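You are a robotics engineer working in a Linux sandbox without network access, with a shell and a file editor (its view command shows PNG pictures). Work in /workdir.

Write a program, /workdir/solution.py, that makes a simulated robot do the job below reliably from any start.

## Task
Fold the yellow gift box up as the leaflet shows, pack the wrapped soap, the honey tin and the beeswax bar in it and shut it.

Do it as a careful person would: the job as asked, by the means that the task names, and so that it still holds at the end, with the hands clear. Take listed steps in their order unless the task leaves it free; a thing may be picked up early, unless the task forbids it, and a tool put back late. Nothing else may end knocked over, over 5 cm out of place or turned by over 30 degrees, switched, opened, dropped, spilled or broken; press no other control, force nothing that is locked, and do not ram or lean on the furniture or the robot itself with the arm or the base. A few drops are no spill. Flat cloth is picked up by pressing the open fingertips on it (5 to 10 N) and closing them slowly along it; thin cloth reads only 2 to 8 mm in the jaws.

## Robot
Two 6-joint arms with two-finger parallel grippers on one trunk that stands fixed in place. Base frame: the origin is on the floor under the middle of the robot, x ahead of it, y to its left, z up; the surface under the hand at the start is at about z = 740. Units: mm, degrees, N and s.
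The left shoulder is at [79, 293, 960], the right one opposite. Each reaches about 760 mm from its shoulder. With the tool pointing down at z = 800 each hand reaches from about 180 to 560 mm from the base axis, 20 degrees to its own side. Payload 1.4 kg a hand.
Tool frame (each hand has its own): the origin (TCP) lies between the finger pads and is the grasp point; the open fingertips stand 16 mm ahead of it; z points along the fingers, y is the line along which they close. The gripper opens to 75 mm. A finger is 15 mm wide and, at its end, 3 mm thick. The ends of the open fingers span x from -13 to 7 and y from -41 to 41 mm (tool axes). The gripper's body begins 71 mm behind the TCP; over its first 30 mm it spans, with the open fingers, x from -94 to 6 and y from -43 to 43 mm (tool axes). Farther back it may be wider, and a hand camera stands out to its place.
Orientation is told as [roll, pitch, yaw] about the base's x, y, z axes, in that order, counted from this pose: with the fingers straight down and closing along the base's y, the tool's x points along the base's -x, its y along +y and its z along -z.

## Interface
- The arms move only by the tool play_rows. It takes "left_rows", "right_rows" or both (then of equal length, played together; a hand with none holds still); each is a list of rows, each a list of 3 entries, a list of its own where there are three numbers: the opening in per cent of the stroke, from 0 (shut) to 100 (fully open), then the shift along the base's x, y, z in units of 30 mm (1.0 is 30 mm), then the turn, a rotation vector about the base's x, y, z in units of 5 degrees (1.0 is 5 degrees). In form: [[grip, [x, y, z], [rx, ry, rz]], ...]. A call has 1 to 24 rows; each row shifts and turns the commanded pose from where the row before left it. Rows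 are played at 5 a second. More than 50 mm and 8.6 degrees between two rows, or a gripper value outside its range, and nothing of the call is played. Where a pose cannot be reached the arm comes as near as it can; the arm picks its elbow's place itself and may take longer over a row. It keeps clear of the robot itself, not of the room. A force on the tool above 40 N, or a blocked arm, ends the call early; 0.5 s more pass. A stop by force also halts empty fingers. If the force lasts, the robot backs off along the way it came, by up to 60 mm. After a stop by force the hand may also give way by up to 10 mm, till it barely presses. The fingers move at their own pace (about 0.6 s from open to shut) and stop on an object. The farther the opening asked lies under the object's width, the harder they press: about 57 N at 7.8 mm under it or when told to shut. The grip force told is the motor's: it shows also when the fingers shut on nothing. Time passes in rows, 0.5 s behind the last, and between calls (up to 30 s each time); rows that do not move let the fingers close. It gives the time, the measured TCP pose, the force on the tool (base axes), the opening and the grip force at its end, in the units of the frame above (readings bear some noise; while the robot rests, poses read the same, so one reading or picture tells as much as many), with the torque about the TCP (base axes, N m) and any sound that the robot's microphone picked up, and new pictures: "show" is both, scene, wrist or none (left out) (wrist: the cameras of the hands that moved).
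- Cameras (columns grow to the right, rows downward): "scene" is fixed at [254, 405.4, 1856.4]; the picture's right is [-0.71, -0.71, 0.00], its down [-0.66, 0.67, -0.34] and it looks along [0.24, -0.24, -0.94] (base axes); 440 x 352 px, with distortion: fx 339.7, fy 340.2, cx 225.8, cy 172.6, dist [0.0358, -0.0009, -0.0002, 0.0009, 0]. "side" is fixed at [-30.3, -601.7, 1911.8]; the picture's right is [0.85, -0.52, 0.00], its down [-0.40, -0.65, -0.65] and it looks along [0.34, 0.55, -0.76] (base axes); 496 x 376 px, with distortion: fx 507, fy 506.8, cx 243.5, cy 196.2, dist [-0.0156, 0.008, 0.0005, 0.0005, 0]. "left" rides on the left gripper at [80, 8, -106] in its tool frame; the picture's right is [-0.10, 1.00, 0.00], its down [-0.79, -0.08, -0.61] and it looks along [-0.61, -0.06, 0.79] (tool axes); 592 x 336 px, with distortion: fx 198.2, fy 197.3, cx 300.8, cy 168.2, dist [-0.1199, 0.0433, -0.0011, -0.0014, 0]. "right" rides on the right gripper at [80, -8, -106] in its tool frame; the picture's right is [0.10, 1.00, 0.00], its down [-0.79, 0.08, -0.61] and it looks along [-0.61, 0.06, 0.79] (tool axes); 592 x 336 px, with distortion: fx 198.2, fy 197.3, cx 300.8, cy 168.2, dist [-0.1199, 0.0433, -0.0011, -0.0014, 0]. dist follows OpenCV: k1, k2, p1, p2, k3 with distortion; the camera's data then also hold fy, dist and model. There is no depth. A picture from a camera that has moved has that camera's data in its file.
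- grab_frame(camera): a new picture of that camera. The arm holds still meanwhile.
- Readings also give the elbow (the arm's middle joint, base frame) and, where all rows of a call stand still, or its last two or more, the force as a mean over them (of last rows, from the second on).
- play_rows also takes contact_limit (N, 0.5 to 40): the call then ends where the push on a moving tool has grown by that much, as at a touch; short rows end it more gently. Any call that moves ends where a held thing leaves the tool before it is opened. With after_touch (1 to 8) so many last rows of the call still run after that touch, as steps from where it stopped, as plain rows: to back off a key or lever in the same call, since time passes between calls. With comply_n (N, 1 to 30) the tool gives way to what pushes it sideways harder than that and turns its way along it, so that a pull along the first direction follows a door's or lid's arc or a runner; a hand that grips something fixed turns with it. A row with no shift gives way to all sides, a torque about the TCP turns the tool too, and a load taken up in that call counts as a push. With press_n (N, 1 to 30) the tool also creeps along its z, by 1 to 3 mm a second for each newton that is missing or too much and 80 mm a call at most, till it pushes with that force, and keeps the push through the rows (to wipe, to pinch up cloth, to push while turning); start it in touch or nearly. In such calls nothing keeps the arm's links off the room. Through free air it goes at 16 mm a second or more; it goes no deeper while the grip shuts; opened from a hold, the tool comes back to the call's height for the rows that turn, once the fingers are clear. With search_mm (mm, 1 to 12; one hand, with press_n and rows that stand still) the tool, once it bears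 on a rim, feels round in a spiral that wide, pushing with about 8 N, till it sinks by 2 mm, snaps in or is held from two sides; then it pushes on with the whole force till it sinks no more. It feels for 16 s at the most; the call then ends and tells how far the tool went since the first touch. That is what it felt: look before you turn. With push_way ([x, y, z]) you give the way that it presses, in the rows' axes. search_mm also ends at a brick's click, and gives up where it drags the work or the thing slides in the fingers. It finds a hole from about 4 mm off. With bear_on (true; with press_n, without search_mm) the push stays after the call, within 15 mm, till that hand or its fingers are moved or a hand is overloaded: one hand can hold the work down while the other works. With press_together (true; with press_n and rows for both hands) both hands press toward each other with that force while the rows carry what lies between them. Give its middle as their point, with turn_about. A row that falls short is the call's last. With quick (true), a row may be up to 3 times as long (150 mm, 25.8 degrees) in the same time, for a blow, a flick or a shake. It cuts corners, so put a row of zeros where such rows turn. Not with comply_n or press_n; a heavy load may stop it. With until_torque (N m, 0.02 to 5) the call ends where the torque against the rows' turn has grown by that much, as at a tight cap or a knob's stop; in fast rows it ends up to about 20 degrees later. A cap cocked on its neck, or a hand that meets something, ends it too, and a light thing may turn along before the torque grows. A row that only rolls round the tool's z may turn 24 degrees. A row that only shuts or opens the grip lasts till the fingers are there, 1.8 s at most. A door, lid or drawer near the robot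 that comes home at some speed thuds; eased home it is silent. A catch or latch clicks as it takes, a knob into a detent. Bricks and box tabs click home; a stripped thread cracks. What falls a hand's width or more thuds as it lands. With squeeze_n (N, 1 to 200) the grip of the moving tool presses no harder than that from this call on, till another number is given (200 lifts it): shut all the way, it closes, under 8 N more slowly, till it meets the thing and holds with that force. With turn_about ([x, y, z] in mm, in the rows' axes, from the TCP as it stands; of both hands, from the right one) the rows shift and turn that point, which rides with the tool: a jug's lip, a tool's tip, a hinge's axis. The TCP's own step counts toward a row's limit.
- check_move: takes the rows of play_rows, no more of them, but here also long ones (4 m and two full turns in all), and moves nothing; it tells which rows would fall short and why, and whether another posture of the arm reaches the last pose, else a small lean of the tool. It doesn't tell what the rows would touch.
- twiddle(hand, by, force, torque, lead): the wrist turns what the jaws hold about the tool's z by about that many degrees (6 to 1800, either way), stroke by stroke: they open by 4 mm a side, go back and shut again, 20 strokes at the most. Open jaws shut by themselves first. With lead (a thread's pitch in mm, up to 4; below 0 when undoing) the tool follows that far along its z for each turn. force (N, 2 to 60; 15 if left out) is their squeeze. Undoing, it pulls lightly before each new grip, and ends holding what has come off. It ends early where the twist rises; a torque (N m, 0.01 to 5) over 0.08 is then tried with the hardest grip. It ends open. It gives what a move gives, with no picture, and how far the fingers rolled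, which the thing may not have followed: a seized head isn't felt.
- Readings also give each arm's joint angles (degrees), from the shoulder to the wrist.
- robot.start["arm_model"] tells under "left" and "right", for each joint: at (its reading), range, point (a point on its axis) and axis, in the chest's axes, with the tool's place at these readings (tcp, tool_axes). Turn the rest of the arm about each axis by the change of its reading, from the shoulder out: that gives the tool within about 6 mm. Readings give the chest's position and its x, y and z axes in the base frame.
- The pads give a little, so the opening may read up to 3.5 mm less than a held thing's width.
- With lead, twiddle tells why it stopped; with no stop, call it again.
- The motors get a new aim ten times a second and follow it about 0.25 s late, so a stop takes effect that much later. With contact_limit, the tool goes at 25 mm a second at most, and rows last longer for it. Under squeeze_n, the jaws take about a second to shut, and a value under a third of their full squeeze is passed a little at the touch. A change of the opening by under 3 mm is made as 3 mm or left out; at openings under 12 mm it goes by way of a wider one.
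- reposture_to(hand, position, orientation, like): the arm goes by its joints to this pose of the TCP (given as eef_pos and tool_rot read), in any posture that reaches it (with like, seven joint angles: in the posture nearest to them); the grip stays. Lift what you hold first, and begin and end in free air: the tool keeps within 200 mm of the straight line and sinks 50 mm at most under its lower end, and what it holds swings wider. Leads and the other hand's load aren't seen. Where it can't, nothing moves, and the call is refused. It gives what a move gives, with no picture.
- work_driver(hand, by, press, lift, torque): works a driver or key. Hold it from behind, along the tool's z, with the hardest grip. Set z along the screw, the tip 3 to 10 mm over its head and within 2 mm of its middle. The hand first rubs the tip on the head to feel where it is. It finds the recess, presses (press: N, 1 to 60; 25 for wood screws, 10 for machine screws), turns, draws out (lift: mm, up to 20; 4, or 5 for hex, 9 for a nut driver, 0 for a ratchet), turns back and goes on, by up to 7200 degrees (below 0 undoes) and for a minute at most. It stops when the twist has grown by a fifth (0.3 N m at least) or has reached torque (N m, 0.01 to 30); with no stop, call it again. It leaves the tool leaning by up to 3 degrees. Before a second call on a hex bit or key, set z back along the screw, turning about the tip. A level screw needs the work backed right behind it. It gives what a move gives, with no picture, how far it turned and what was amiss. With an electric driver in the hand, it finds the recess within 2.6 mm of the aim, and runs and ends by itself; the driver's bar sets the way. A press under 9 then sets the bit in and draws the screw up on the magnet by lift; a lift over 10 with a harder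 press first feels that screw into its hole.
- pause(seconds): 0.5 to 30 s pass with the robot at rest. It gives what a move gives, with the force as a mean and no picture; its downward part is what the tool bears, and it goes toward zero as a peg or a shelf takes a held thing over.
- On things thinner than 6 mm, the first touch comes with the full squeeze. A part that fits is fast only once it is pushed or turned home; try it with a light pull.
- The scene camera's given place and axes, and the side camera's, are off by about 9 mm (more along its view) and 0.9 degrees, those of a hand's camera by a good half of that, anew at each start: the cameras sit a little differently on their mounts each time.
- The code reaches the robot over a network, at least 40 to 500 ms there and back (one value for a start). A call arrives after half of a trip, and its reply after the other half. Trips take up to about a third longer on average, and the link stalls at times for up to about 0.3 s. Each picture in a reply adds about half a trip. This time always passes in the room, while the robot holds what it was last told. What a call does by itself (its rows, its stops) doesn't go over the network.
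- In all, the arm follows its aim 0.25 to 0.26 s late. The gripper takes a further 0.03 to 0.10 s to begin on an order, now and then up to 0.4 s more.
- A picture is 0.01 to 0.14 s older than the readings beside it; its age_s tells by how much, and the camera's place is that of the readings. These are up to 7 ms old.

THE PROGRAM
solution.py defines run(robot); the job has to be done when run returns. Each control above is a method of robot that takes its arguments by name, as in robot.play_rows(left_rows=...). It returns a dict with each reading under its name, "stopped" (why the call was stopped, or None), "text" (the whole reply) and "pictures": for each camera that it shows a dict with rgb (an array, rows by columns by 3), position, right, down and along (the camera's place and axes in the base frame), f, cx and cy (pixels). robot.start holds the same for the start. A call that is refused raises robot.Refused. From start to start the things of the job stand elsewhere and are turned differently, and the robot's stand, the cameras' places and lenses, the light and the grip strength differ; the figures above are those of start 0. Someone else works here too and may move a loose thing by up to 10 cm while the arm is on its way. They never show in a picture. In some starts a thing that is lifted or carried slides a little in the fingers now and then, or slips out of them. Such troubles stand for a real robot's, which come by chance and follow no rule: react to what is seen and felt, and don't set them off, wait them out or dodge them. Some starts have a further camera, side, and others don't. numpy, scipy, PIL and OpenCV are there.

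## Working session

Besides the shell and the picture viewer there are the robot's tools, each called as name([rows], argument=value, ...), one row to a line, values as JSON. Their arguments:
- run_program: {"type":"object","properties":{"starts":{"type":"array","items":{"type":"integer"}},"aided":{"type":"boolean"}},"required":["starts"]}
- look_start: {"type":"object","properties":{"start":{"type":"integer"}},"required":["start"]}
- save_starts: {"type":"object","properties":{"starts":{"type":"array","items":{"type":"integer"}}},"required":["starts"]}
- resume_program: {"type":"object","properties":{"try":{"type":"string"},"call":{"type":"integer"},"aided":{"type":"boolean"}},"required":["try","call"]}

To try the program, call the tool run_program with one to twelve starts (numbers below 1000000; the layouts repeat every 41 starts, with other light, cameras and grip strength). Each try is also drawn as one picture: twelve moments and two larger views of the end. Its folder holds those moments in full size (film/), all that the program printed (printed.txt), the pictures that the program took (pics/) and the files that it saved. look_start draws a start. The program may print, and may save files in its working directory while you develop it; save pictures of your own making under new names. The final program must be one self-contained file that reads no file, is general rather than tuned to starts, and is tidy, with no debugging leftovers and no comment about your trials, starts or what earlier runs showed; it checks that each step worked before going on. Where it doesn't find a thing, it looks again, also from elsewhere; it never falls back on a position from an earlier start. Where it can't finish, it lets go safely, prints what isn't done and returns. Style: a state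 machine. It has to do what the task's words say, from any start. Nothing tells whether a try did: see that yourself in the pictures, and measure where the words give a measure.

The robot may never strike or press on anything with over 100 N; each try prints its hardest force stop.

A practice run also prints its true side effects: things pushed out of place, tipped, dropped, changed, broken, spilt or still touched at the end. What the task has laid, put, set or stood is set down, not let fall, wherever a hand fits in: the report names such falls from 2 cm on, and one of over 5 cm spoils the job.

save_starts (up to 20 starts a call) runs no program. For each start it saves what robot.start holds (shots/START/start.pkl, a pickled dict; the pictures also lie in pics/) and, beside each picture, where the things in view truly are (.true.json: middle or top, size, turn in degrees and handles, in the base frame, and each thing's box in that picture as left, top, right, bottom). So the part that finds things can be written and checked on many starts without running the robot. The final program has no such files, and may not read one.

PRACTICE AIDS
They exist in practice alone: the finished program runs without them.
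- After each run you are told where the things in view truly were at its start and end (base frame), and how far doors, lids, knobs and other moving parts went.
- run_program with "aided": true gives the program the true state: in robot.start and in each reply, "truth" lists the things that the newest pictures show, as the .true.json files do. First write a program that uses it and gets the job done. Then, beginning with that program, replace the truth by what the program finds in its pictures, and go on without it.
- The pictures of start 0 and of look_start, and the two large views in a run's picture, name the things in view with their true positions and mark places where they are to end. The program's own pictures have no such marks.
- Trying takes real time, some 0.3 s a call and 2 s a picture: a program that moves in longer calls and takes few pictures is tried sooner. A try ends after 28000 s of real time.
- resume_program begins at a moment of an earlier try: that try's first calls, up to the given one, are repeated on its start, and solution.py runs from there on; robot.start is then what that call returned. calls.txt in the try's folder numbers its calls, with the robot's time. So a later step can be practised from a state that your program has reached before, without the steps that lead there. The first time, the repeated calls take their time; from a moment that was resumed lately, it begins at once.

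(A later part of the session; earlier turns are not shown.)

View /workdir/v/s0_scene.png

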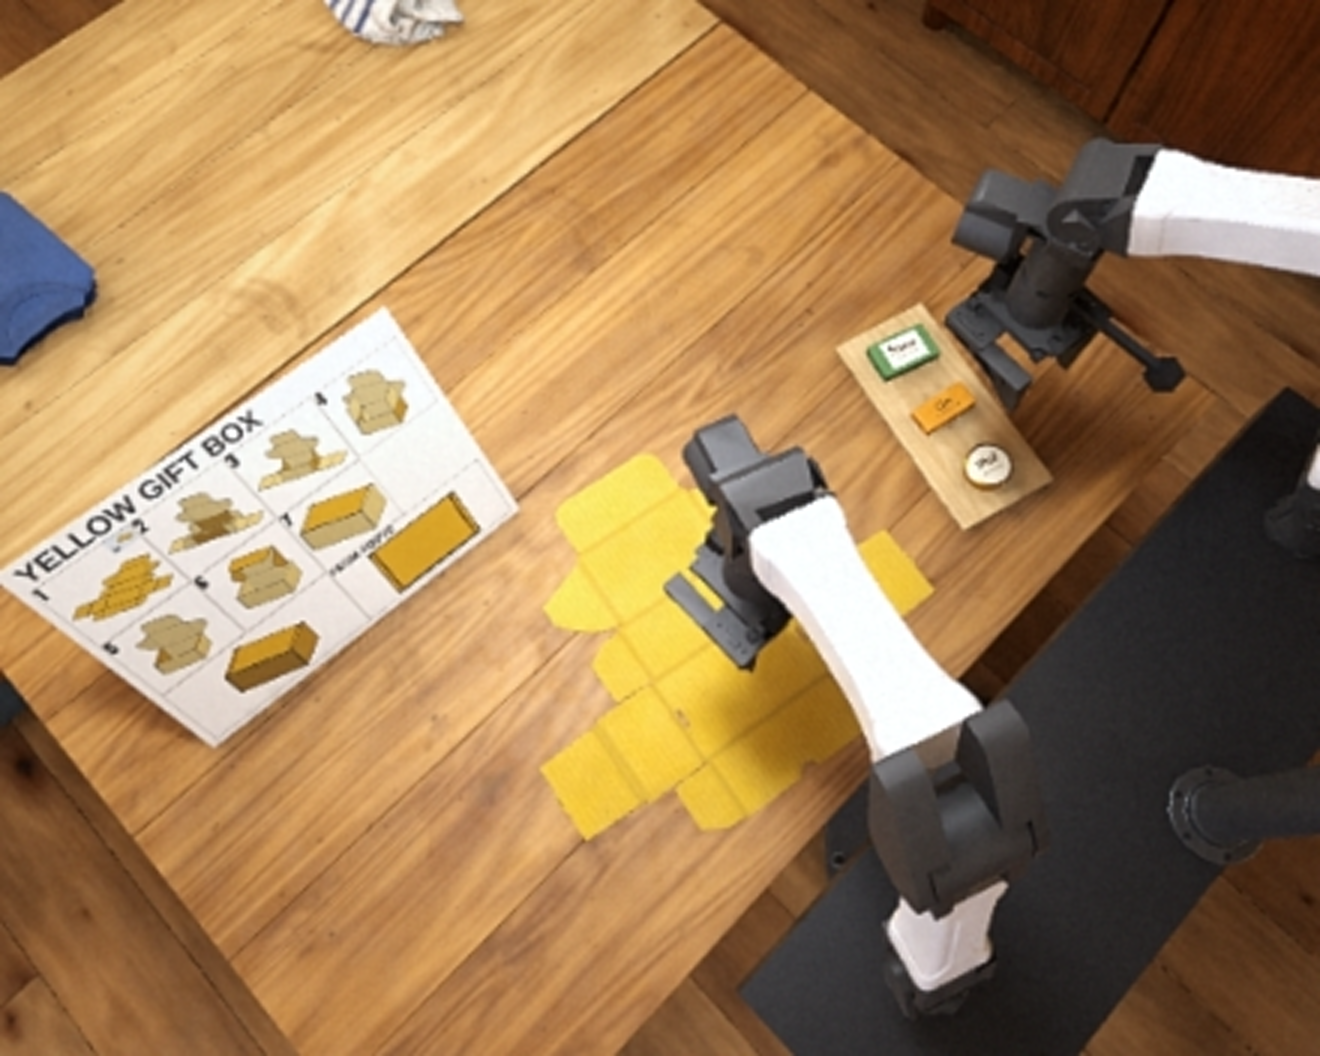

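View /workdir/v/s0_side.png

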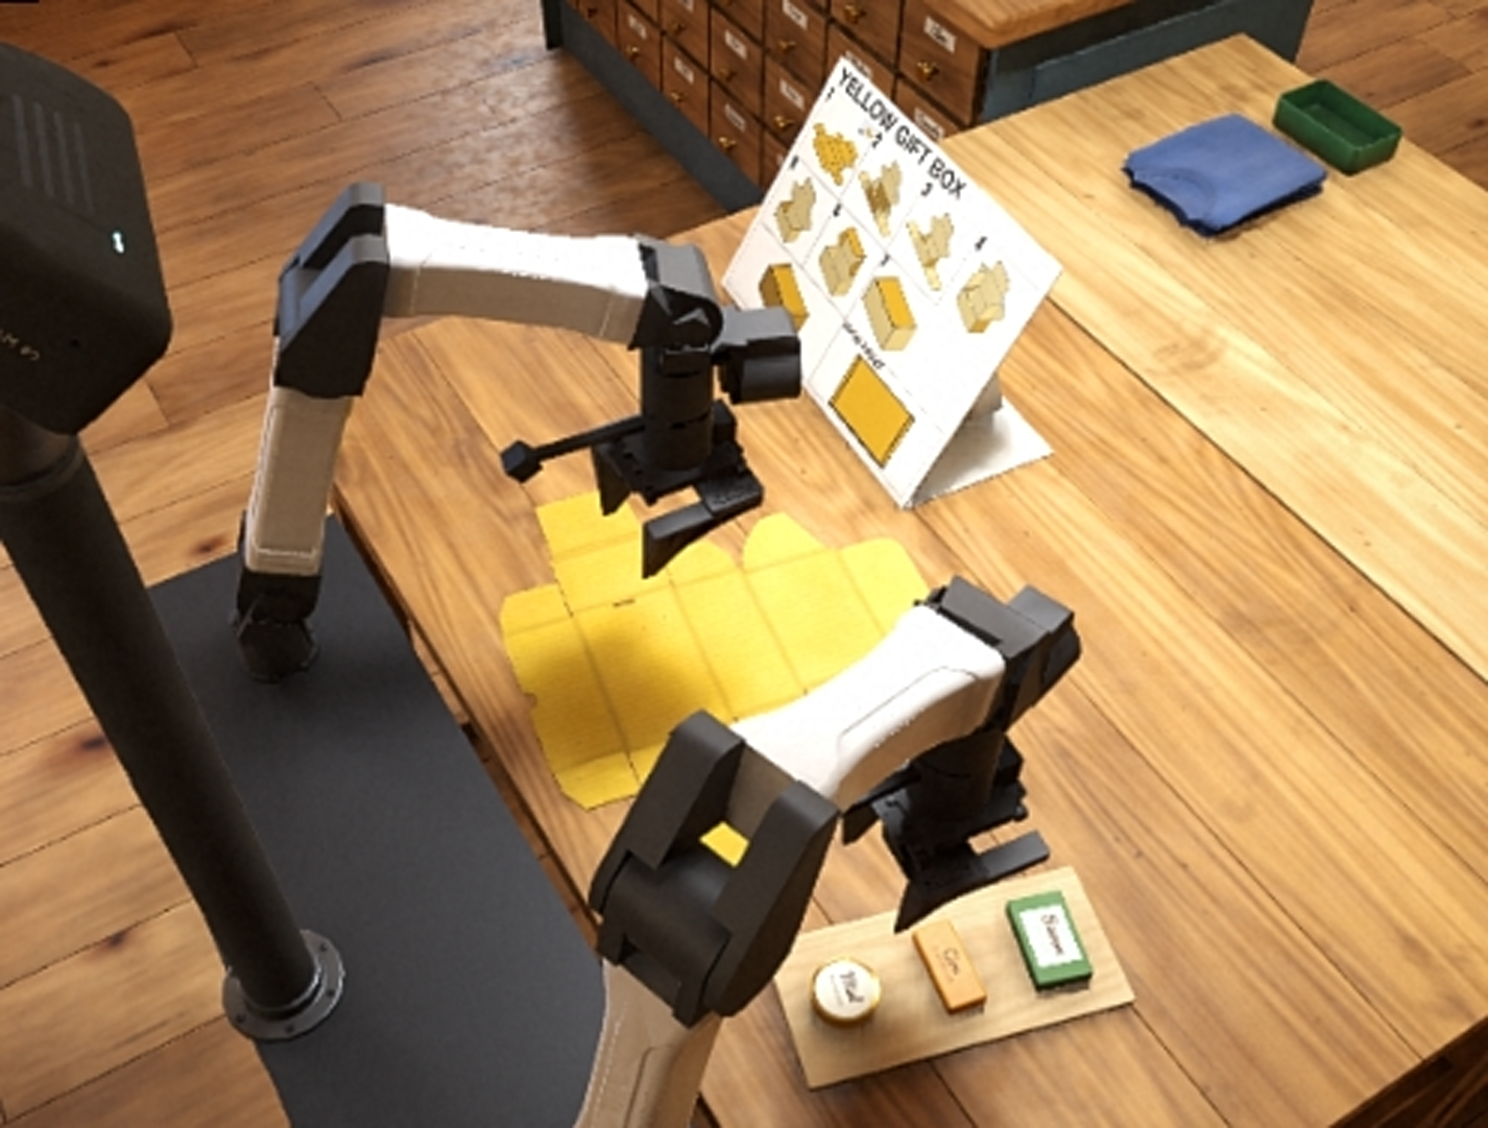

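View /workdir/v/s0_left.png

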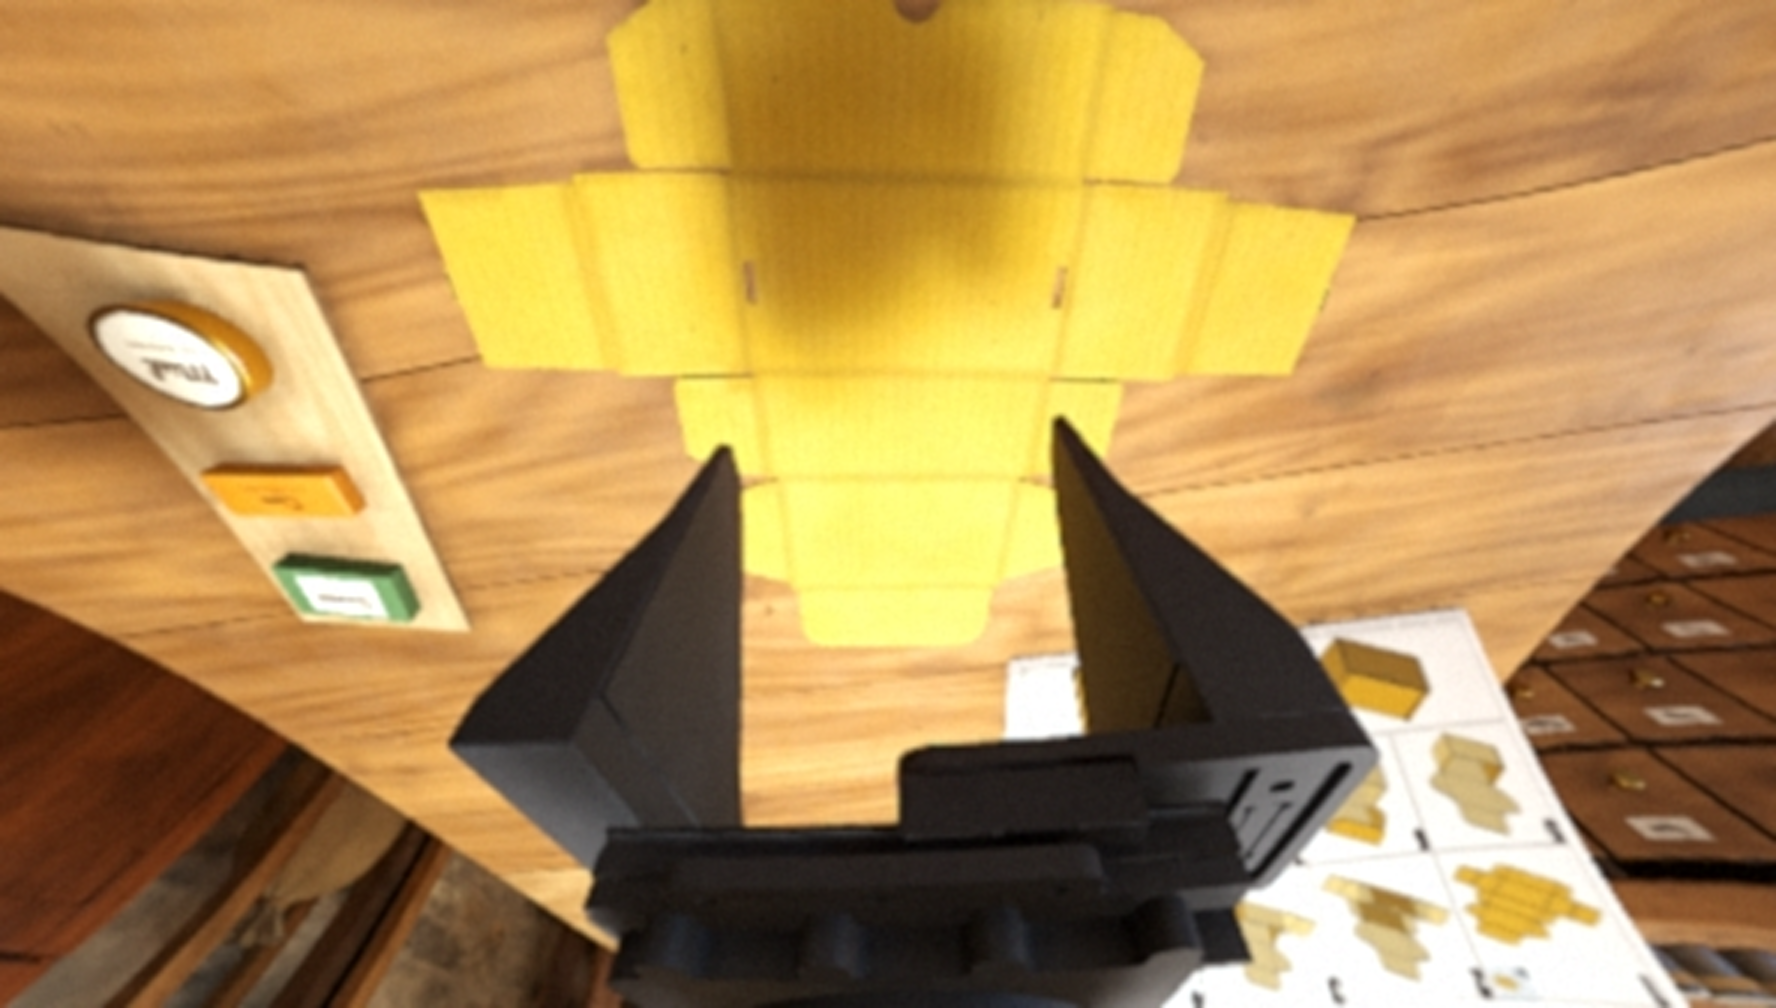

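```bash
cd /workdir; python3 -c "
import json,glob,pickle
for i in range(40):
    th={}
    for f in glob.glob('shots/%d/pics/*.true.json'%i):
        for t in json.load(open(f))['things']: th[t['name']]=t
    s=pickle.load(open('shots/%d/start.pkl'%i,'rb'))
    print(i, list(s['pictures']), s['chest position'], s['left_eef_pos'])
    for n,t in th.items():
        if 'moves' in t: continue
        print('    ',n,t.get('centre',t.get('top')),t['size'],t['yaw'],t.get('foot_top_z'))
" | head -330
```

```text
0 ['scene', 'right', 'left', 'side'] [0.1, -0.1, 960.2] [350.0, 184.3, 953.7]
     yellow gift box [371.0, 201.0, 741.0] [176.0, 103.0, 3.0] -100.0 [740.0, 743.0]
     wrapped soap [510.0, -228.0, 756.0] [78.0, 48.0, 17.0] -108.0 [748.0, 765.0]
     yellow gift box inside [375.0, 200.0, 743.0] [132.0, 76.0] -100.0 None
     honey tin [338.0, -181.0, 757.0] [56.0, 56.0, 18.0] -105.0 [748.0, 766.0]
     beeswax bar [425.0, -204.0, 756.0] [75.0, 34.0, 16.0] -101.0 [748.0, 764.0]
     goods board [425.0, -204.0, 744.0] [130.0, 280.0, 8.0] -105.0 [740.0, 748.0]
1 ['scene', 'right', 'left', 'side'] [-0.1, -0.2, 960.0] [328.2, 216.4, 999.9]
     yellow gift box [472.0, 358.0, 741.0] [176.0, 103.0, 3.0] -130.0 [740.0, 743.0]
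     wrapped soap [508.0, -51.0, 756.0] [78.0, 48.0, 17.0] -38.0 [748.0, 765.0]
     yellow gift box inside [475.0, 355.0, 743.0] [132.0, 76.0] -130.0 None
     honey tin [407.0, -197.0, 757.0] [56.0, 56.0, 18.0] -35.0 [748.0, 766.0]
     beeswax bar [458.0, -123.0, 756.0] [75.0, 34.0, 16.0] -31.0 [748.0, 764.0]
     goods board [458.0, -123.0, 744.0] [130.0, 280.0, 8.0] -35.0 [740.0, 748.0]
2 ['scene', 'right', 'left', 'side'] [-0.0, -0.3, 960.1] [274.7, 191.5, 1018.3]
     yellow gift box [486.0, 298.0, 741.0] [176.0, 103.0, 3.0] -77.0 [740.0, 743.0]
     wrapped soap [531.0, -65.0, 756.0] [78.0, 48.0, 17.0] 14.0 [748.0, 765.0]
     yellow gift box inside [490.0, 299.0, 743.0] [132.0, 76.0] -77.0 None
     honey tin [582.0, -236.0, 757.0] [56.0, 56.0, 18.0] 17.0 [748.0, 766.0]
     beeswax bar [556.0, -150.0, 756.0] [75.0, 34.0, 16.0] 21.0 [748.0, 764.0]
     goods board [556.0, -150.0, 744.0] [130.0, 280.0, 8.0] 17.0 [740.0, 748.0]
3 ['scene', 'right', 'left', 'side'] [0.0, -0.1, 959.7] [352.9, 172.8, 953.6]
     yellow gift box [480.0, 241.0, 741.0] [176.0, 103.0, 3.0] -132.0 [740.0, 743.0]
     wrapped soap [699.0, -164.0, 756.0] [78.0, 48.0, 17.0] -101.0 [748.0, 765.0]
     yellow gift box inside [483.0, 239.0, 743.0] [132.0, 76.0] -132.0 None
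     honey tin [523.0, -138.0, 757.0] [56.0, 56.0, 18.0] -98.0 [748.0, 766.0]
     beeswax bar [612.0, -151.0, 756.0] [75.0, 34.0, 16.0] -94.0 [748.0, 764.0]
4 ['scene', 'right', 'left', 'side'] [-0.1, 0.1, 960.1] [319.7, 230.6, 952.8]
     yellow gift box [368.0, 257.0, 741.0] [176.0, 103.0, 3.0] -105.0 [740.0, 743.0]
     wrapped soap [428.0, -196.0, 756.0] [78.0, 48.0, 17.0] 136.0 [748.0, 765.0]
     yellow gift box inside [372.0, 256.0, 743.0] [132.0, 76.0] -105.0 None
     honey tin [546.0, -62.0, 757.0] [56.0, 56.0, 18.0] 139.0 [748.0, 766.0]
     beeswax bar [486.0, -129.0, 756.0] [75.0, 34.0, 16.0] 143.0 [748.0, 764.0]
5 ['scene', 'right', 'left', 'side'] [0.1, -0.2, 959.9] [303.5, 139.2, 977.3]
     yellow gift box [330.0, 183.0, 741.0] [176.0, 103.0, 3.0] -113.0 [740.0, 743.0]
     wrapped soap [516.0, -223.0, 756.0] [78.0, 48.0, 17.0] -123.0 [748.0, 765.0]
     yellow gift box inside [334.0, 181.0, 743.0] [132.0, 76.0] -113.0 None
     honey tin [362.0, -135.0, 757.0] [56.0, 56.0, 18.0] -120.0 [748.0, 766.0]
     beeswax bar [440.0, -179.0, 756.0] [75.0, 34.0, 16.0] -116.0 [748.0, 764.0]
6 ['scene', 'right', 'left', 'side'] [0.0, 0.2, 960.0] [340.5, 201.4, 976.6]
     yellow gift box [388.0, 292.0, 741.0] [176.0, 103.0, 3.0] -101.0 [740.0, 743.0]
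     wrapped soap [449.0, -232.0, 756.0] [78.0, 48.0, 17.0] 124.0 [748.0, 765.0]
     yellow gift box inside [392.0, 292.0, 743.0] [132.0, 76.0] -101.0 None
     honey tin [590.0, -124.0, 757.0] [56.0, 56.0, 18.0] 127.0 [748.0, 766.0]
     beeswax bar [519.0, -179.0, 756.0] [75.0, 34.0, 16.0] 131.0 [748.0, 764.0]
7 ['scene', 'right', 'left', 'side'] [-0.1, -0.0, 960.1] [341.9, 277.7, 951.8]
     yellow gift box [465.0, 347.0, 741.0] [176.0, 103.0, 3.0] -100.0 [740.0, 743.0]
     wrapped soap [545.0, -52.0, 756.0] [78.0, 48.0, 17.0] 74.0 [748.0, 765.0]
     yellow gift box inside [469.0, 347.0, 743.0] [132.0, 76.0] -100.0 None
     honey tin [719.0, -90.0, 757.0] [56.0, 56.0, 18.0] 77.0 [748.0, 766.0]
     beeswax bar [631.0, -71.0, 756.0] [75.0, 34.0, 16.0] 81.0 [748.0, 764.0]
8 ['scene', 'right', 'left', 'side'] [0.1, -0.0, 960.0] [267.4, 53.5, 953.9]
     yellow gift box [428.0, 118.0, 741.0] [176.0, 103.0, 3.0] -105.0 [740.0, 743.0]
     wrapped soap [498.0, -267.0, 756.0] [78.0, 48.0, 17.0] -80.0 [748.0, 765.0]
     yellow gift box inside [432.0, 117.0, 743.0] [132.0, 76.0] -105.0 None
     honey tin [325.0, -307.0, 757.0] [56.0, 56.0, 18.0] -77.0 [748.0, 766.0]
     beeswax bar [413.0, -287.0, 756.0] [75.0, 34.0, 16.0] -73.0 [748.0, 764.0]
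     goods board [413.0, -287.0, 744.0] [130.0, 280.0, 8.0] -77.0 [740.0, 748.0]
9 ['scene', 'right', 'left', 'side'] [-0.1, 0.1, 960.1] [305.6, 286.6, 1005.0]
     yellow gift box [295.0, 354.0, 741.0] [176.0, 103.0, 3.0] -98.0 [740.0, 743.0]
     wrapped soap [406.0, -63.0, 756.0] [78.0, 48.0, 17.0] -74.0 [748.0, 765.0]
     yellow gift box inside [299.0, 353.0, 743.0] [132.0, 76.0] -98.0 None
     honey tin [237.0, -119.0, 757.0] [56.0, 56.0, 18.0] -71.0 [748.0, 766.0]
     beeswax bar [322.0, -91.0, 756.0] [75.0, 34.0, 16.0] -67.0 [748.0, 764.0]
     goods board [322.0, -91.0, 744.0] [130.0, 280.0, 8.0] -71.0 [740.0, 748.0]
10 ['scene', 'right', 'left', 'side'] [0.1, -0.2, 960.0] [343.7, 193.2, 952.4]
     yellow gift box [391.0, 277.0, 741.0] [176.0, 103.0, 3.0] -58.0 [740.0, 743.0]
     wrapped soap [495.0, -97.0, 756.0] [78.0, 48.0, 17.0] -15.0 [748.0, 765.0]
     yellow gift box inside [394.0, 279.0, 743.0] [132.0, 76.0] -58.0 None
     honey tin [457.0, -271.0, 757.0] [56.0, 56.0, 18.0] -12.0 [748.0, 766.0]
     beeswax bar [476.0, -183.0, 756.0] [75.0, 34.0, 16.0] -8.0 [748.0, 764.0]
11 ['scene', 'right', 'left', 'side'] [-0.2, -0.1, 960.1] [320.3, 230.9, 992.2]
     yellow gift box [312.0, 239.0, 741.0] [176.0, 103.0, 3.0] -88.0 [740.0, 743.0]
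     wrapped soap [469.0, -2.0, 756.0] [78.0, 48.0, 17.0] -10.0 [748.0, 765.0]
     yellow gift box inside [316.0, 239.0, 743.0] [132.0, 76.0] -88.0 None
     honey tin [447.0, -179.0, 757.0] [56.0, 56.0, 18.0] -7.0 [748.0, 766.0]
     beeswax bar [458.0, -90.0, 756.0] [75.0, 34.0, 16.0] -3.0 [748.0, 764.0]
     goods board [458.0, -90.0, 744.0] [130.0, 280.0, 8.0] -7.0 [740.0, 748.0]
12 ['scene', 'right', 'left', 'side'] [-0.1, 0.1, 959.8] [311.0, 119.0, 990.9]
     yellow gift box [366.0, 196.0, 741.0] [176.0, 103.0, 3.0] -82.0 [740.0, 743.0]
     wrapped soap [643.0, -233.0, 756.0] [78.0, 48.0, 17.0] -116.0 [748.0, 765.0]
     yellow gift box inside [370.0, 196.0, 743.0] [132.0, 76.0] -82.0 None
     honey tin [479.0, -163.0, 757.0] [56.0, 56.0, 18.0] -113.0 [748.0, 766.0]
     beeswax bar [562.0, -199.0, 756.0] [75.0, 34.0, 16.0] -109.0 [748.0, 764.0]
13 ['scene', 'right', 'left', 'side'] [0.1, 0.1, 960.0] [308.4, 124.8, 953.3]
     yellow gift box [467.0, 259.0, 741.0] [176.0, 103.0, 3.0] -141.0 [740.0, 743.0]
     wrapped soap [402.0, -113.0, 756.0] [78.0, 48.0, 17.0] -17.0 [748.0, 765.0]
     yellow gift box inside [469.0, 256.0, 743.0] [132.0, 76.0] -141.0 None
     honey tin [358.0, -286.0, 757.0] [56.0, 56.0, 18.0] -14.0 [748.0, 766.0]
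     beeswax bar [380.0, -199.0, 756.0] [75.0, 34.0, 16.0] -10.0 [748.0, 764.0]
     goods board [380.0, -199.0, 744.0] [130.0, 280.0, 8.0] -14.0 [740.0, 748.0]
14 ['scene', 'right', 'left', 'side'] [-0.0, -0.2, 960.0] [337.3, 253.3, 988.4]
     yellow gift box [446.0, 287.0, 741.0] [176.0, 103.0, 3.0] -107.0 [740.0, 743.0]
     wrapped soap [426.0, -218.0, 756.0] [78.0, 48.0, 17.0] 166.0 [748.0, 765.0]
     yellow gift box inside [449.0, 286.0, 743.0] [132.0, 76.0] -107.0 None
     honey tin [460.0, -43.0, 757.0] [56.0, 56.0, 18.0] 169.0 [748.0, 766.0]
     beeswax bar [443.0, -131.0, 756.0] [75.0, 34.0, 16.0] 173.0 [748.0, 764.0]
     goods board [443.0, -131.0, 744.0] [130.0, 280.0, 8.0] 169.0 [740.0, 748.0]
15 ['scene', 'right', 'left', 'side'] [0.1, -0.1, 960.0] [299.9, 257.9, 1009.3]
     yellow gift box [376.0, 353.0, 741.0] [176.0, 103.0, 3.0] -107.0 [740.0, 743.0]
     wrapped soap [427.0, -14.0, 756.0] [78.0, 48.0, 17.0] -3.0 [748.0, 765.0]
     yellow gift box inside [380.0, 351.0, 743.0] [132.0, 76.0] -107.0 None
     honey tin [426.0, -192.0, 757.0] [56.0, 56.0, 18.0] 0.0 [748.0, 766.0]
     beeswax bar [427.0, -102.0, 756.0] [75.0, 34.0, 16.0] 4.0 [748.0, 764.0]
16 ['scene', 'right', 'left', 'side'] [0.1, -0.1, 960.0] [353.6, 228.5, 953.5]
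     yellow gift box [362.0, 196.0, 741.0] [176.0, 103.0, 3.0] -96.0 [740.0, 743.0]
     wrapped soap [534.0, -36.0, 756.0] [78.0, 48.0, 17.0] -5.0 [748.0, 765.0]
     yellow gift box inside [366.0, 195.0, 743.0] [132.0, 76.0] -96.0 None
     honey tin [529.0, -214.0, 757.0] [56.0, 56.0, 18.0] -2.0 [748.0, 766.0]
     beeswax bar [531.0, -124.0, 756.0] [75.0, 34.0, 16.0] 2.0 [748.0, 764.0]
17 ['scene', 'right', 'left', 'side'] [0.0, 0.0, 960.1] [321.3, 94.1, 952.5]
     yellow gift box [316.0, 134.0, 741.0] [176.0, 103.0, 3.0] -65.0 [740.0, 743.0]
     wrapped soap [493.0, -214.0, 756.0] [78.0, 48.0, 17.0] -14.0 [748.0, 765.0]
     yellow gift box inside [320.0, 136.0, 743.0] [132.0, 76.0] -65.0 None
     honey tin [458.0, -389.0, 757.0] [56.0, 56.0, 18.0] -11.0 [748.0, 766.0]
     beeswax bar [476.0, -300.0, 756.0] [75.0, 34.0, 16.0] -7.0 [748.0, 764.0]
18 ['scene', 'right', 'left', 'side'] [0.0, 0.1, 960.0] [288.0, 170.8, 982.3]
     yellow gift box [470.0, 228.0, 741.0] [176.0, 103.0, 3.0] -109.0 [740.0, 743.0]
     wrapped soap [549.0, -193.0, 756.0] [78.0, 48.0, 17.0] -119.0 [748.0, 765.0]
     yellow gift box inside [474.0, 227.0, 743.0] [132.0, 76.0] -109.0 None
     honey tin [389.0, -115.0, 757.0] [56.0, 56.0, 18.0] -116.0 [748.0, 766.0]
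     beeswax bar [470.0, -154.0, 756.0] [75.0, 34.0, 16.0] -112.0 [748.0, 764.0]
19 ['scene', 'right', 'left', 'side'] [0.2, -0.1, 960.1] [301.8, 148.1, 1025.5]
     yellow gift box [496.0, 274.0, 741.0] [176.0, 103.0, 3.0] -118.0 [740.0, 743.0]
     wrapped soap [424.0, -158.0, 756.0] [78.0, 48.0, 17.0] 77.0 [748.0, 765.0]
     yellow gift box inside [500.0, 272.0, 743.0] [132.0, 76.0] -118.0 None
     honey tin [599.0, -190.0, 757.0] [56.0, 56.0, 18.0] 80.0 [748.0, 766.0]
     beeswax bar [510.0, -173.0, 756.0] [75.0, 34.0, 16.0] 84.0 [748.0, 764.0]
     goods board [510.0, -173.0, 744.0] [130.0, 280.0, 8.0] 80.0 [740.0, 748.0]
20 ['scene', 'right', 'left', 'side'] [-0.0, -0.0, 959.9] [259.1, 84.0, 1013.4]
     yellow gift box [437.0, 162.0, 741.0] [176.0, 103.0, 3.0] -106.0 [740.0, 743.0]
     wrapped soap [490.0, -229.0, 756.0] [78.0, 48.0, 17.0] 107.0 [748.0, 765.0]
     yellow gift box inside [441.0, 161.0, 743.0] [132.0, 76.0] -106.0 None
     honey tin [658.0, -169.0, 757.0] [56.0, 56.0, 18.0] 110.0 [748.0, 766.0]
     beeswax bar [573.0, -199.0, 756.0] [75.0, 34.0, 16.0] 114.0 [748.0, 764.0]
     goods board [573.0, -199.0, 744.0] [130.0, 280.0, 8.0] 110.0 [740.0, 748.0]
21 ['scene', 'right', 'left', 'side'] [-0.1, 0.0, 960.1] [342.7, 194.2, 953.5]
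     yellow gift box [475.0, 221.0, 741.0] [176.0, 103.0, 3.0] -94.0 [740.0, 743.0]
     wrapped soap [771.0, -144.0, 756.0] [78.0, 48.0, 17.0] -71.0 [748.0, 765.0]
     yellow gift box inside [479.0, 221.0, 743.0] [132.0, 76.0] -94.0 None
     honey tin [605.0, -210.0, 757.0] [56.0, 56.0, 18.0] -68.0 [748.0, 766.0]
     beeswax bar [689.0, -177.0, 756.0] [75.0, 34.0, 16.0] -64.0 [748.0, 764.0]
22 ['scene', 'right', 'left', 'side'] [0.1, -0.1, 959.8] [273.2, 18.7, 953.1]
     yellow gift box [435.0, 96.0, 741.0] [176.0, 103.0, 3.0] -93.0 [740.0, 743.0]
     wrapped soap [448.0, -253.0, 756.0] [78.0, 48.0, 17.0] 29.0 [748.0, 765.0]
     yellow gift box inside [439.0, 95.0, 743.0] [132.0, 76.0] -93.0 None
     honey tin [542.0, -404.0, 757.0] [56.0, 56.0, 18.0] 32.0 [748.0, 766.0]
     beeswax bar [494.0, -328.0, 756.0] [75.0, 34.0, 16.0] 36.0 [748.0, 764.0]
     goods board [494.0, -328.0, 744.0] [130.0, 280.0, 8.0] 32.0 [740.0, 748.0]
23 ['scene', 'right', 'left', 'side'] [-0.0, 0.0, 960.0] [291.6, 160.0, 975.8]
     yellow gift box [302.0, 236.0, 741.0] [176.0, 103.0, 3.0] -115.0 [740.0, 743.0]
     wrapped soap [500.0, -244.0, 756.0] [78.0, 48.0, 17.0] -148.0 [748.0, 765.0]
     yellow gift box inside [305.0, 235.0, 743.0] [132.0, 76.0] -115.0 None
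     honey tin [399.0, -97.0, 757.0] [56.0, 56.0, 18.0] -145.0 [748.0, 766.0]
     beeswax bar [450.0, -171.0, 756.0] [75.0, 34.0, 16.0] -141.0 [748.0, 764.0]
24 ['scene', 'right', 'left', 'side'] [0.1, 0.2, 959.9] [300.7, 146.7, 995.9]
     yellow gift box [387.0, 228.0, 741.0] [176.0, 103.0, 3.0] -84.0 [740.0, 743.0]
     wrapped soap [456.0, -317.0, 756.0] [78.0, 48.0, 17.0] 178.0 [748.0, 765.0]
     yellow gift box inside [391.0, 228.0, 743.0] [132.0, 76.0] -84.0 None
     honey tin [454.0, -139.0, 757.0] [56.0, 56.0, 18.0] -179.0 [748.0, 766.0]
     beeswax bar [455.0, -229.0, 756.0] [75.0, 34.0, 16.0] -175.0 [748.0, 764.0]
     goods board [455.0, -229.0, 744.0] [130.0, 280.0, 8.0] -179.0 [740.0, 748.0]
25 ['scene', 'right', 'left', 'side'] [-0.0, -0.1, 960.1] [316.8, 102.5, 983.9]
     yellow gift box [464.0, 156.0, 741.0] [176.0, 103.0, 3.0] -58.0 [740.0, 743.0]
     wrapped soap [450.0, -255.0, 756.0] [78.0, 48.0, 17.0] 81.0 [748.0, 765.0]
     yellow gift box inside [468.0, 158.0, 743.0] [132.0, 76.0] -58.0 None
     honey tin [627.0, -274.0, 757.0] [56.0, 56.0, 18.0] 84.0 [748.0, 766.0]
     beeswax bar [538.0, -264.0, 756.0] [75.0, 34.0, 16.0] 88.0 [748.0, 764.0]
26 ['scene', 'right', 'left', 'side'] [-0.2, -0.2, 960.1] [287.8, 166.7, 1000.4]
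     yellow gift box [479.0, 261.0, 741.0] [176.0, 103.0, 3.0] -120.0 [740.0, 743.0]
     wrapped soap [532.0, -159.0, 756.0] [78.0, 48.0, 17.0] 106.0 [748.0, 765.0]
     yellow gift box inside [483.0, 259.0, 743.0] [132.0, 76.0] -120.0 None
     honey tin [701.0, -102.0, 757.0] [56.0, 56.0, 18.0] 109.0 [748.0, 766.0]
     beeswax bar [615.0, -131.0, 756.0] [75.0, 34.0, 16.0] 113.0 [748.0, 764.0]
     goods board [615.0, -131.0, 744.0] [130.0, 280.0, 8.0] 109.0 [740.0, 748.0]
27 ['scene', 'right', 'left', 'side'] [0.0, 0.1, 960.2] [335.8, 207.8, 953.0]
     yellow gift box [375.0, 217.0, 741.0] [176.0, 103.0, 3.0] -93.0 [740.0, 743.0]
     wrapped soap [522.0, -208.0, 756.0] [78.0, 48.0, 17.0] -119.0 [748.0, 765.0]
     yellow gift box inside [379.0, 217.0, 743.0] [132.0, 76.0] -93.0 None
     honey tin [363.0, -129.0, 757.0] [56.0, 56.0, 18.0] -116.0 [748.0, 766.0]
     beeswax bar [443.0, -169.0, 756.0] [75.0, 34.0, 16.0] -112.0 [748.0, 764.0]
28 ['scene', 'right', 'left', 'side'] [-0.1, 0.1, 959.8] [271.4, 35.8, 953.9]
     yellow gift box [410.0, 41.0, 741.0] [176.0, 103.0, 3.0] -87.0 [740.0, 743.0]
     wrapped soap [648.0, -253.0, 756.0] [78.0, 48.0, 17.0] -58.0 [748.0, 765.0]
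     yellow gift box inside [414.0, 41.0, 743.0] [132.0, 76.0] -87.0 None
     honey tin [502.0, -355.0, 757.0] [56.0, 56.0, 18.0] -55.0 [748.0, 766.0]
     beeswax bar [575.0, -303.0, 756.0] [75.0, 34.0, 16.0] -51.0 [748.0, 764.0]
29 ['scene', 'right', 'left', 'side'] [0.1, 0.0, 960.0] [270.5, 192.4, 1017.4]
     yellow gift box [372.0, 303.0, 741.0] [176.0, 103.0, 3.0] -106.0 [740.0, 743.0]
     wrapped soap [450.0, -169.0, 756.0] [78.0, 48.0, 17.0] -124.0 [748.0, 765.0]
     yellow gift box inside [376.0, 302.0, 743.0] [132.0, 76.0] -106.0 None
     honey tin [298.0, -76.0, 757.0] [56.0, 56.0, 18.0] -121.0 [748.0, 766.0]
     beeswax bar [375.0, -123.0, 756.0] [75.0, 34.0, 16.0] -117.0 [748.0, 764.0]
     goods board [375.0, -123.0, 744.0] [130.0, 280.0, 8.0] -121.0 [740.0, 748.0]
30 ['scene', 'right', 'left', 'side'] [0.1, 0.2, 960.0] [271.9, 32.3, 953.2]
     yellow gift box [453.0, 84.0, 741.0] [176.0, 103.0, 3.0] -92.0 [740.0, 743.0]
     wrapped soap [560.0, -246.0, 756.0] [78.0, 48.0, 17.0] 22.0 [748.0, 765.0]
     yellow gift box inside [457.0, 84.0, 743.0] [132.0, 76.0] -92.0 None
     honey tin [636.0, -407.0, 757.0] [56.0, 56.0, 18.0] 25.0 [748.0, 766.0]
     beeswax bar [598.0, -325.0, 756.0] [75.0, 34.0, 16.0] 29.0 [748.0, 764.0]
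     goods board [598.0, -325.0, 744.0] [130.0, 280.0, 8.0] 25.0 [740.0, 748.0]
31 ['scene', 'right', 'left', 'side'] [0.0, 0.0, 960.0] [307.1, 132.0, 953.7]
     yellow gift box [436.0, 206.0, 741.0] [176.0, 103.0, 3.0] -83.0 [740.0, 743.0]
     wrapped soap [526.0, -299.0, 756.0] [78.0, 48.0, 17.0] 159.0 [748.0, 765.0]
     yellow gift box inside [440.0, 207.0, 743.0] [132.0, 76.0] -83.0 None
     honey tin [581.0, -129.0, 757.0] [56.0, 56.0, 18.0] 162.0 [748.0, 766.0]
     beeswax bar [553.0, -215.0, 756.0] [75.0, 34.0, 16.0] 166.0 [748.0, 764.0]
32 ['scene', 'right', 'left', 'side'] [0.2, 0.0, 960.2] [273.0, 18.9, 977.8]
     yellow gift box [341.0, 86.0, 741.0] [176.0, 103.0, 3.0] -62.0 [740.0, 743.0]
     wrapped soap [499.0, -263.0, 756.0] [78.0, 48.0, 17.0] -75.0 [748.0, 765.0]
     yellow gift box inside [345.0, 88.0, 743.0] [132.0, 76.0] -62.0 None
     honey tin [329.0, -316.0, 757.0] [56.0, 56.0, 18.0] -72.0 [748.0, 766.0]
     beeswax bar [415.0, -289.0, 756.0] [75.0, 34.0, 16.0] -68.0 [748.0, 764.0]
     goods board [415.0, -289.0, 744.0] [130.0, 280.0, 8.0] -72.0 [740.0, 748.0]
33 ['scene', 'right', 'left', 'side'] [0.0, -0.0, 959.9] [332.5, 213.4, 991.3]
     yellow gift box [426.0, 292.0, 741.0] [176.0, 103.0, 3.0] -84.0 [740.0, 743.0]
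     wrapped soap [438.0, -168.0, 756.0] [78.0, 48.0, 17.0] 130.0 [748.0, 765.0]
     yellow gift box inside [430.0, 292.0, 743.0] [132.0, 76.0] -84.0 None
     honey tin [568.0, -47.0, 757.0] [56.0, 56.0, 18.0] 133.0 [748.0, 766.0]
     beeswax bar [503.0, -108.0, 756.0] [75.0, 34.0, 16.0] 137.0 [748.0, 764.0]
34 ['scene', 'right', 'left', 'side'] [0.0, 0.1, 960.0] [253.3, 97.6, 1010.4]
     yellow gift box [362.0, 209.0, 741.0] [176.0, 103.0, 3.0] -87.0 [740.0, 743.0]
     wrapped soap [397.0, -109.0, 756.0] [78.0, 48.0, 17.0] -19.0 [748.0, 765.0]
     yellow gift box inside [366.0, 209.0, 743.0] [132.0, 76.0] -87.0 None
     honey tin [348.0, -281.0, 757.0] [56.0, 56.0, 18.0] -16.0 [748.0, 766.0]
     beeswax bar [373.0, -194.0, 756.0] [75.0, 34.0, 16.0] -12.0 [748.0, 764.0]
     goods board [373.0, -194.0, 744.0] [130.0, 280.0, 8.0] -16.0 [740.0, 748.0]
35 ['scene', 'right', 'left', 'side'] [-0.0, -0.2, 960.0] [375.2, 290.1, 953.1]
     yellow gift box [326.0, 305.0, 741.0] [176.0, 103.0, 3.0] -110.0 [740.0, 743.0]
     wrapped soap [283.0, -37.0, 756.0] [78.0, 48.0, 17.0] 78.0 [748.0, 765.0]
     yellow gift box inside [329.0, 303.0, 743.0] [132.0, 76.0] -110.0 None
     honey tin [459.0, -66.0, 757.0] [56.0, 56.0, 18.0] 81.0 [748.0, 766.0]
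     beeswax bar [370.0, -52.0, 756.0] [75.0, 34.0, 16.0] 85.0 [748.0, 764.0]
     goods board [370.0, -52.0, 744.0] [130.0, 280.0, 8.0] 81.0 [740.0, 748.0]
36 ['scene', 'right', 'left', 'side'] [0.0, 0.0, 960.0] [296.2, 154.5, 985.9]
     yellow gift box [339.0, 215.0, 741.0] [176.0, 103.0, 3.0] -87.0 [740.0, 743.0]
     wrapped soap [316.0, -189.0, 756.0] [78.0, 48.0, 17.0] 112.0 [748.0, 765.0]
     yellow gift box inside [343.0, 215.0, 743.0] [132.0, 76.0] -87.0 None
     honey tin [477.0, -113.0, 757.0] [56.0, 56.0, 18.0] 115.0 [748.0, 766.0]
     beeswax bar [395.0, -151.0, 756.0] [75.0, 34.0, 16.0] 119.0 [748.0, 764.0]
37 ['scene', 'right', 'left', 'side'] [-0.0, -0.1, 959.9] [268.7, 49.6, 953.6]
     yellow gift box [364.0, 47.0, 741.0] [176.0, 103.0, 3.0] -90.0 [740.0, 743.0]
     wrapped soap [628.0, -242.0, 756.0] [78.0, 48.0, 17.0] -73.0 [748.0, 765.0]
     yellow gift box inside [368.0, 47.0, 743.0] [132.0, 76.0] -90.0 None
     honey tin [461.0, -302.0, 757.0] [56.0, 56.0, 18.0] -70.0 [748.0, 766.0]
     beeswax bar [545.0, -272.0, 756.0] [75.0, 34.0, 16.0] -66.0 [748.0, 764.0]
38 ['scene', 'right', 'left', 'side'] [0.1, 0.2, 960.1] [381.3, 236.9, 951.6]
     yellow gift box [352.0, 236.0, 741.0] [176.0, 103.0, 3.0] -103.0 [740.0, 743.0]
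     wrapped soap [624.0, -131.0, 756.0] [78.0, 48.0, 17.0] -109.0 [748.0, 765.0]
     yellow gift box inside [356.0, 236.0, 743.0] [132.0, 76.0] -103.0 None
     honey tin [453.0, -82.0, 757.0] [56.0, 56.0, 18.0] -106.0 [748.0, 766.0]
     beeswax bar [539.0, -107.0, 756.0] [75.0, 34.0, 16.0] -102.0 [748.0, 764.0]
39 ['scene', 'right', 'left', 'side'] [0.1, 0.1, 960.0] [348.3, 185.7, 952.1]
     yellow gift box [471.0, 218.0, 741.0] [176.0, 103.0, 3.0] -102.0 [740.0, 743.0]
     wrapped soap [655.0, -211.0, 756.0] [78.0, 48.0, 17.0] 155.0 [748.0, 765.0]
     yellow gift box inside [475.0, 217.0, 743.0] [132.0, 76.0] -102.0 None
     honey tin [723.0, -47.0, 757.0] [56.0, 56.0, 18.0] 158.0 [748.0, 766.0]
     beeswax bar [689.0, -130.0, 756.0] [75.0, 34.0, 16.0] 162.0 [748.0, 764.0]
```

```bash
cd /workdir; python3 -c "
import pickle,cv2,numpy as np
for k in range(4):
    ims=[]
    for i in range(k*12,k*12+12):
        if i>=40: ims.append(np.zeros((352,440,3),np.uint8)); continue
        s=pickle.load(open('shots/%d/start.pkl'%i,'rb'))
        im=s['pictures']['scene']['rgb'][...,::-1].copy()
        cv2.putText(im,str(i),(5,20),0,0.7,(255,0,0),2)
        ims.append(im)
    cv2.imwrite('v/m%d.png'%k,np.vstack([np.hstack(ims[j*4:j*4+4]) for j in range(3)]))
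"
```

```text
(no output)
```

View /workdir/v/m0.png

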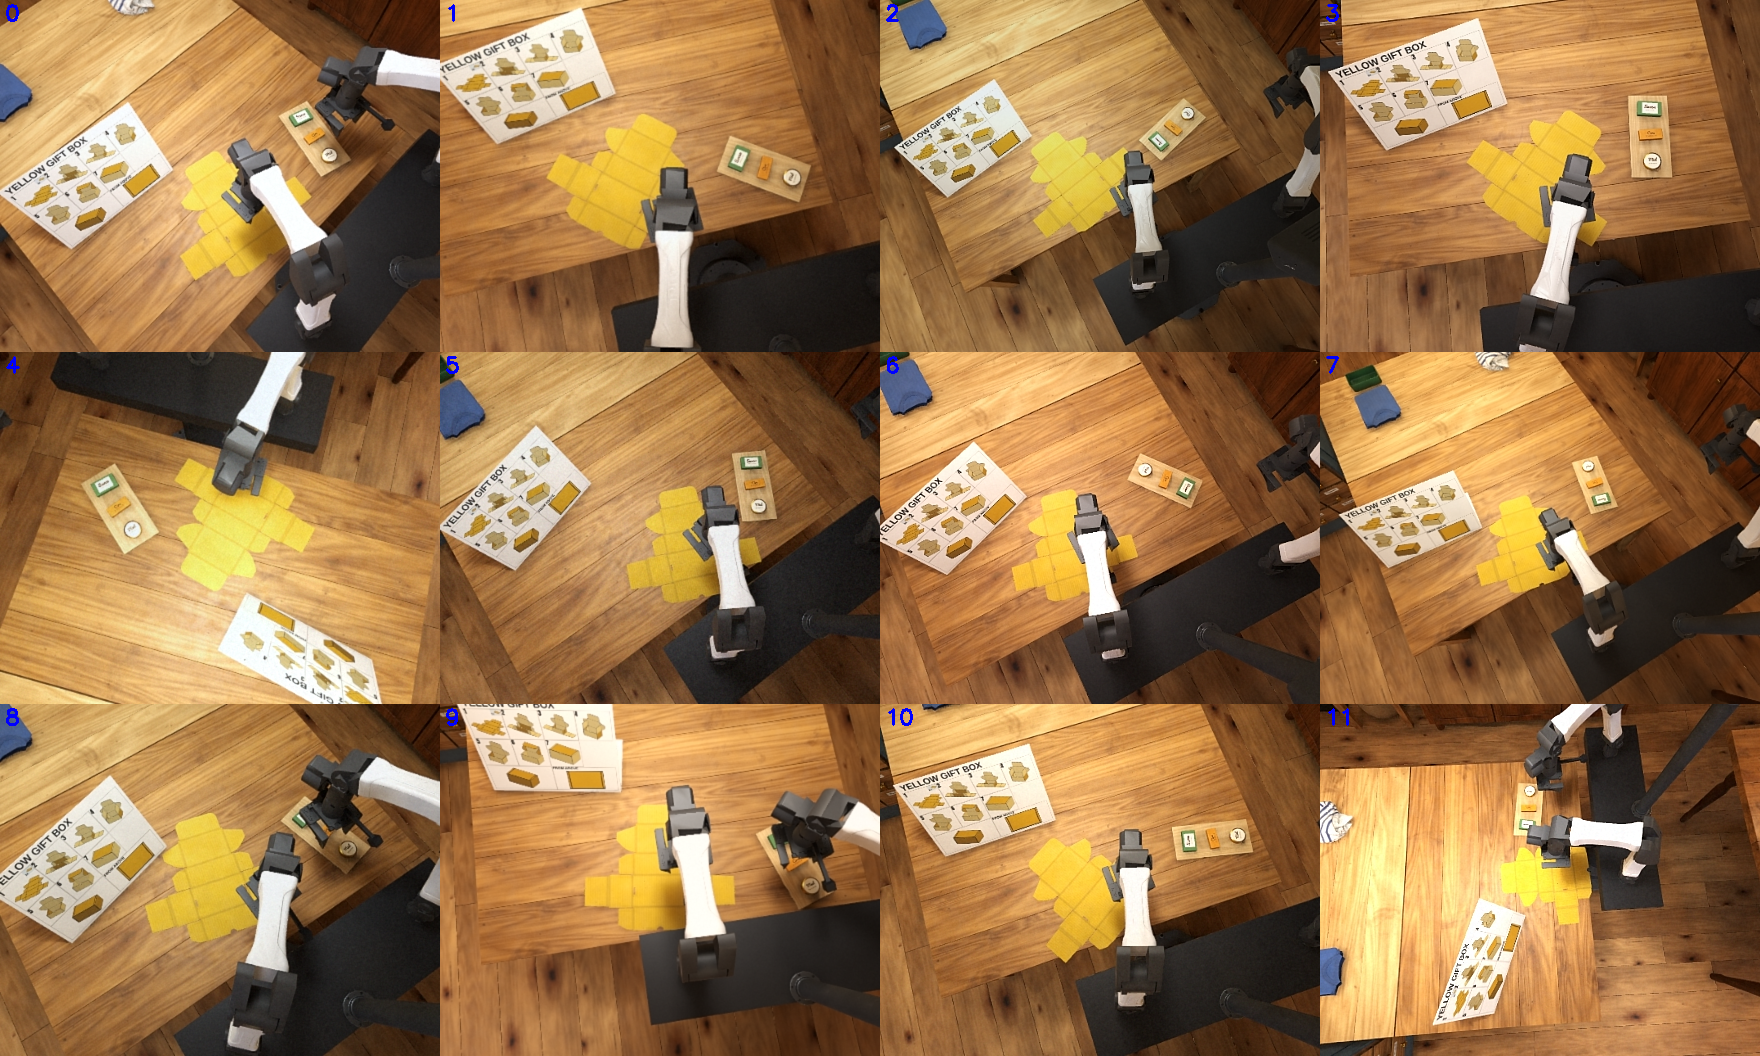

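```bash
cd /workdir; cat > geo0.py <<'E'
import json,glob,numpy as np,collections
acc=collections.defaultdict(list)
for i in range(40):
    th={}
    for f in glob.glob('shots/%d/pics/*.true.json'%i):
        for t in json.load(open(f))['things']: th[t['name']]=t
    b=th['yellow gift box']; c=np.array(b['centre'])
    # yaw from the pivots
    L=np.array(th['yellow gift box left outer wall']['centre']) if 'yellow gift box left outer wall' in th else None
    R=np.array(th['yellow gift box right outer wall']['centre']) if 'yellow gift box right outer wall' in th else None
    a=np.radians(b['yaw']+90)
    if L is not None and R is not None: a=np.arctan2(*(L-R)[1::-1])-np.pi/2
    Rm=np.array([[np.cos(a),np.sin(a),0],[-np.sin(a),np.cos(a),0],[0,0,1]])
    for n,t in th.items():
        if 'moves' in t:
            acc[n].append(np.r_[Rm@(np.array(t['centre'])-c),Rm@(np.array(t['pivot'])-c),Rm@np.array(t['axis']),t['shut_open'],t['now'],Rm@(np.array(t['handles'][0])-c) if 'handles' in t else [0,0,0]])
np.set_printoptions(precision=1,suppress=True,linewidth=200)
for n,v in acc.items(): print(n,len(v),np.mean(v,0))
E
python3 geo0.py
```

```text
yellow gift box front wall 40 [-87.6   0.    0.  -51.4  -0.1   0.   -0.    1.    0.   90.    0.    0.    0.    0.    0. ]
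yellow gift box back wall 40 [88.2  0.   0.  51.5 -0.   0.   0.  -1.   0.  90.   0.   0.   0.   0.   0. ]
yellow gift box right outer wall 40 [   0.  -125.1    0.     0.   -88.3    0.    -1.    -0.     0.    90.     0.     0.     0.     0.     0. ]
yellow gift box right front ear 39 [ -86.4 -107.6    0.   -88.7  -84.9    0.    -1.    -0.     0.    90.     0.     0.   -82.6 -124.4    0. ]
yellow gift box right back ear 39 [  86.5 -107.7    0.    88.8  -84.9    0.    -1.    -0.     0.    90.     0.     0.    82.8 -124.4    0. ]
yellow gift box left front ear 36 [-86.4 107.7   0.  -88.6  84.9   0.    1.    0.    0.   90.    0.    0.  -82.7 124.4   0. ]
yellow gift box left outer wall 37 [  0.1 124.9   0.    0.   88.3   0.    1.    0.    0.   90.    0.    0.    0.    0.    0. ]
yellow gift box right wall top 39 [   0.1 -164.8    0.     0.1 -161.4    0.    -1.    -0.     0.    90.     0.     0.     0.     0.     0. ]
yellow gift box left back ear 23 [ 86.5 107.7   0.   88.8  84.8   0.    1.    0.    0.   90.    0.    0.   82.9 124.4   0. ]
yellow gift box left wall top 22 [  0.  164.9   0.   -0.  161.3   0.    1.    0.    0.   90.    0.    0.    0.    0.    0. ]
yellow gift box right inner wall 36 [   0.  -203.8    0.     0.2 -168.1    0.    -1.    -0.     0.    90.     0.     0.     0.1 -232.2    0. ]
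yellow gift box right lid wing 15 [ 173.5 -103.8    0.   173.1  -76.9    0.    -1.    -0.     0.    90.     0.     0.   182.4 -133.     0. ]
yellow gift box lid 11 [174.4   0.1   0.  124.7  -0.2   0.   -0.   -1.    0.   90.    0.    0.    0.    0.    0. ]
yellow gift box tuck flap 1 [257.4   0.    0.  224.    0.1   0.   -0.   -1.    0.   90.    0.    0.  281.6  -0.3   0. ]
yellow gift box left inner wall 3 [ -0.1 203.6   0.    0.2 168.1   0.    1.   -0.    0.   90.    0.    0.    0.1 232.1   0. ]
yellow gift box left lid wing 1 [172.9 104.    0.  172.   77.1   0.    1.   -0.    0.   90.    0.    0.  181.7 132.7   0. ]
```

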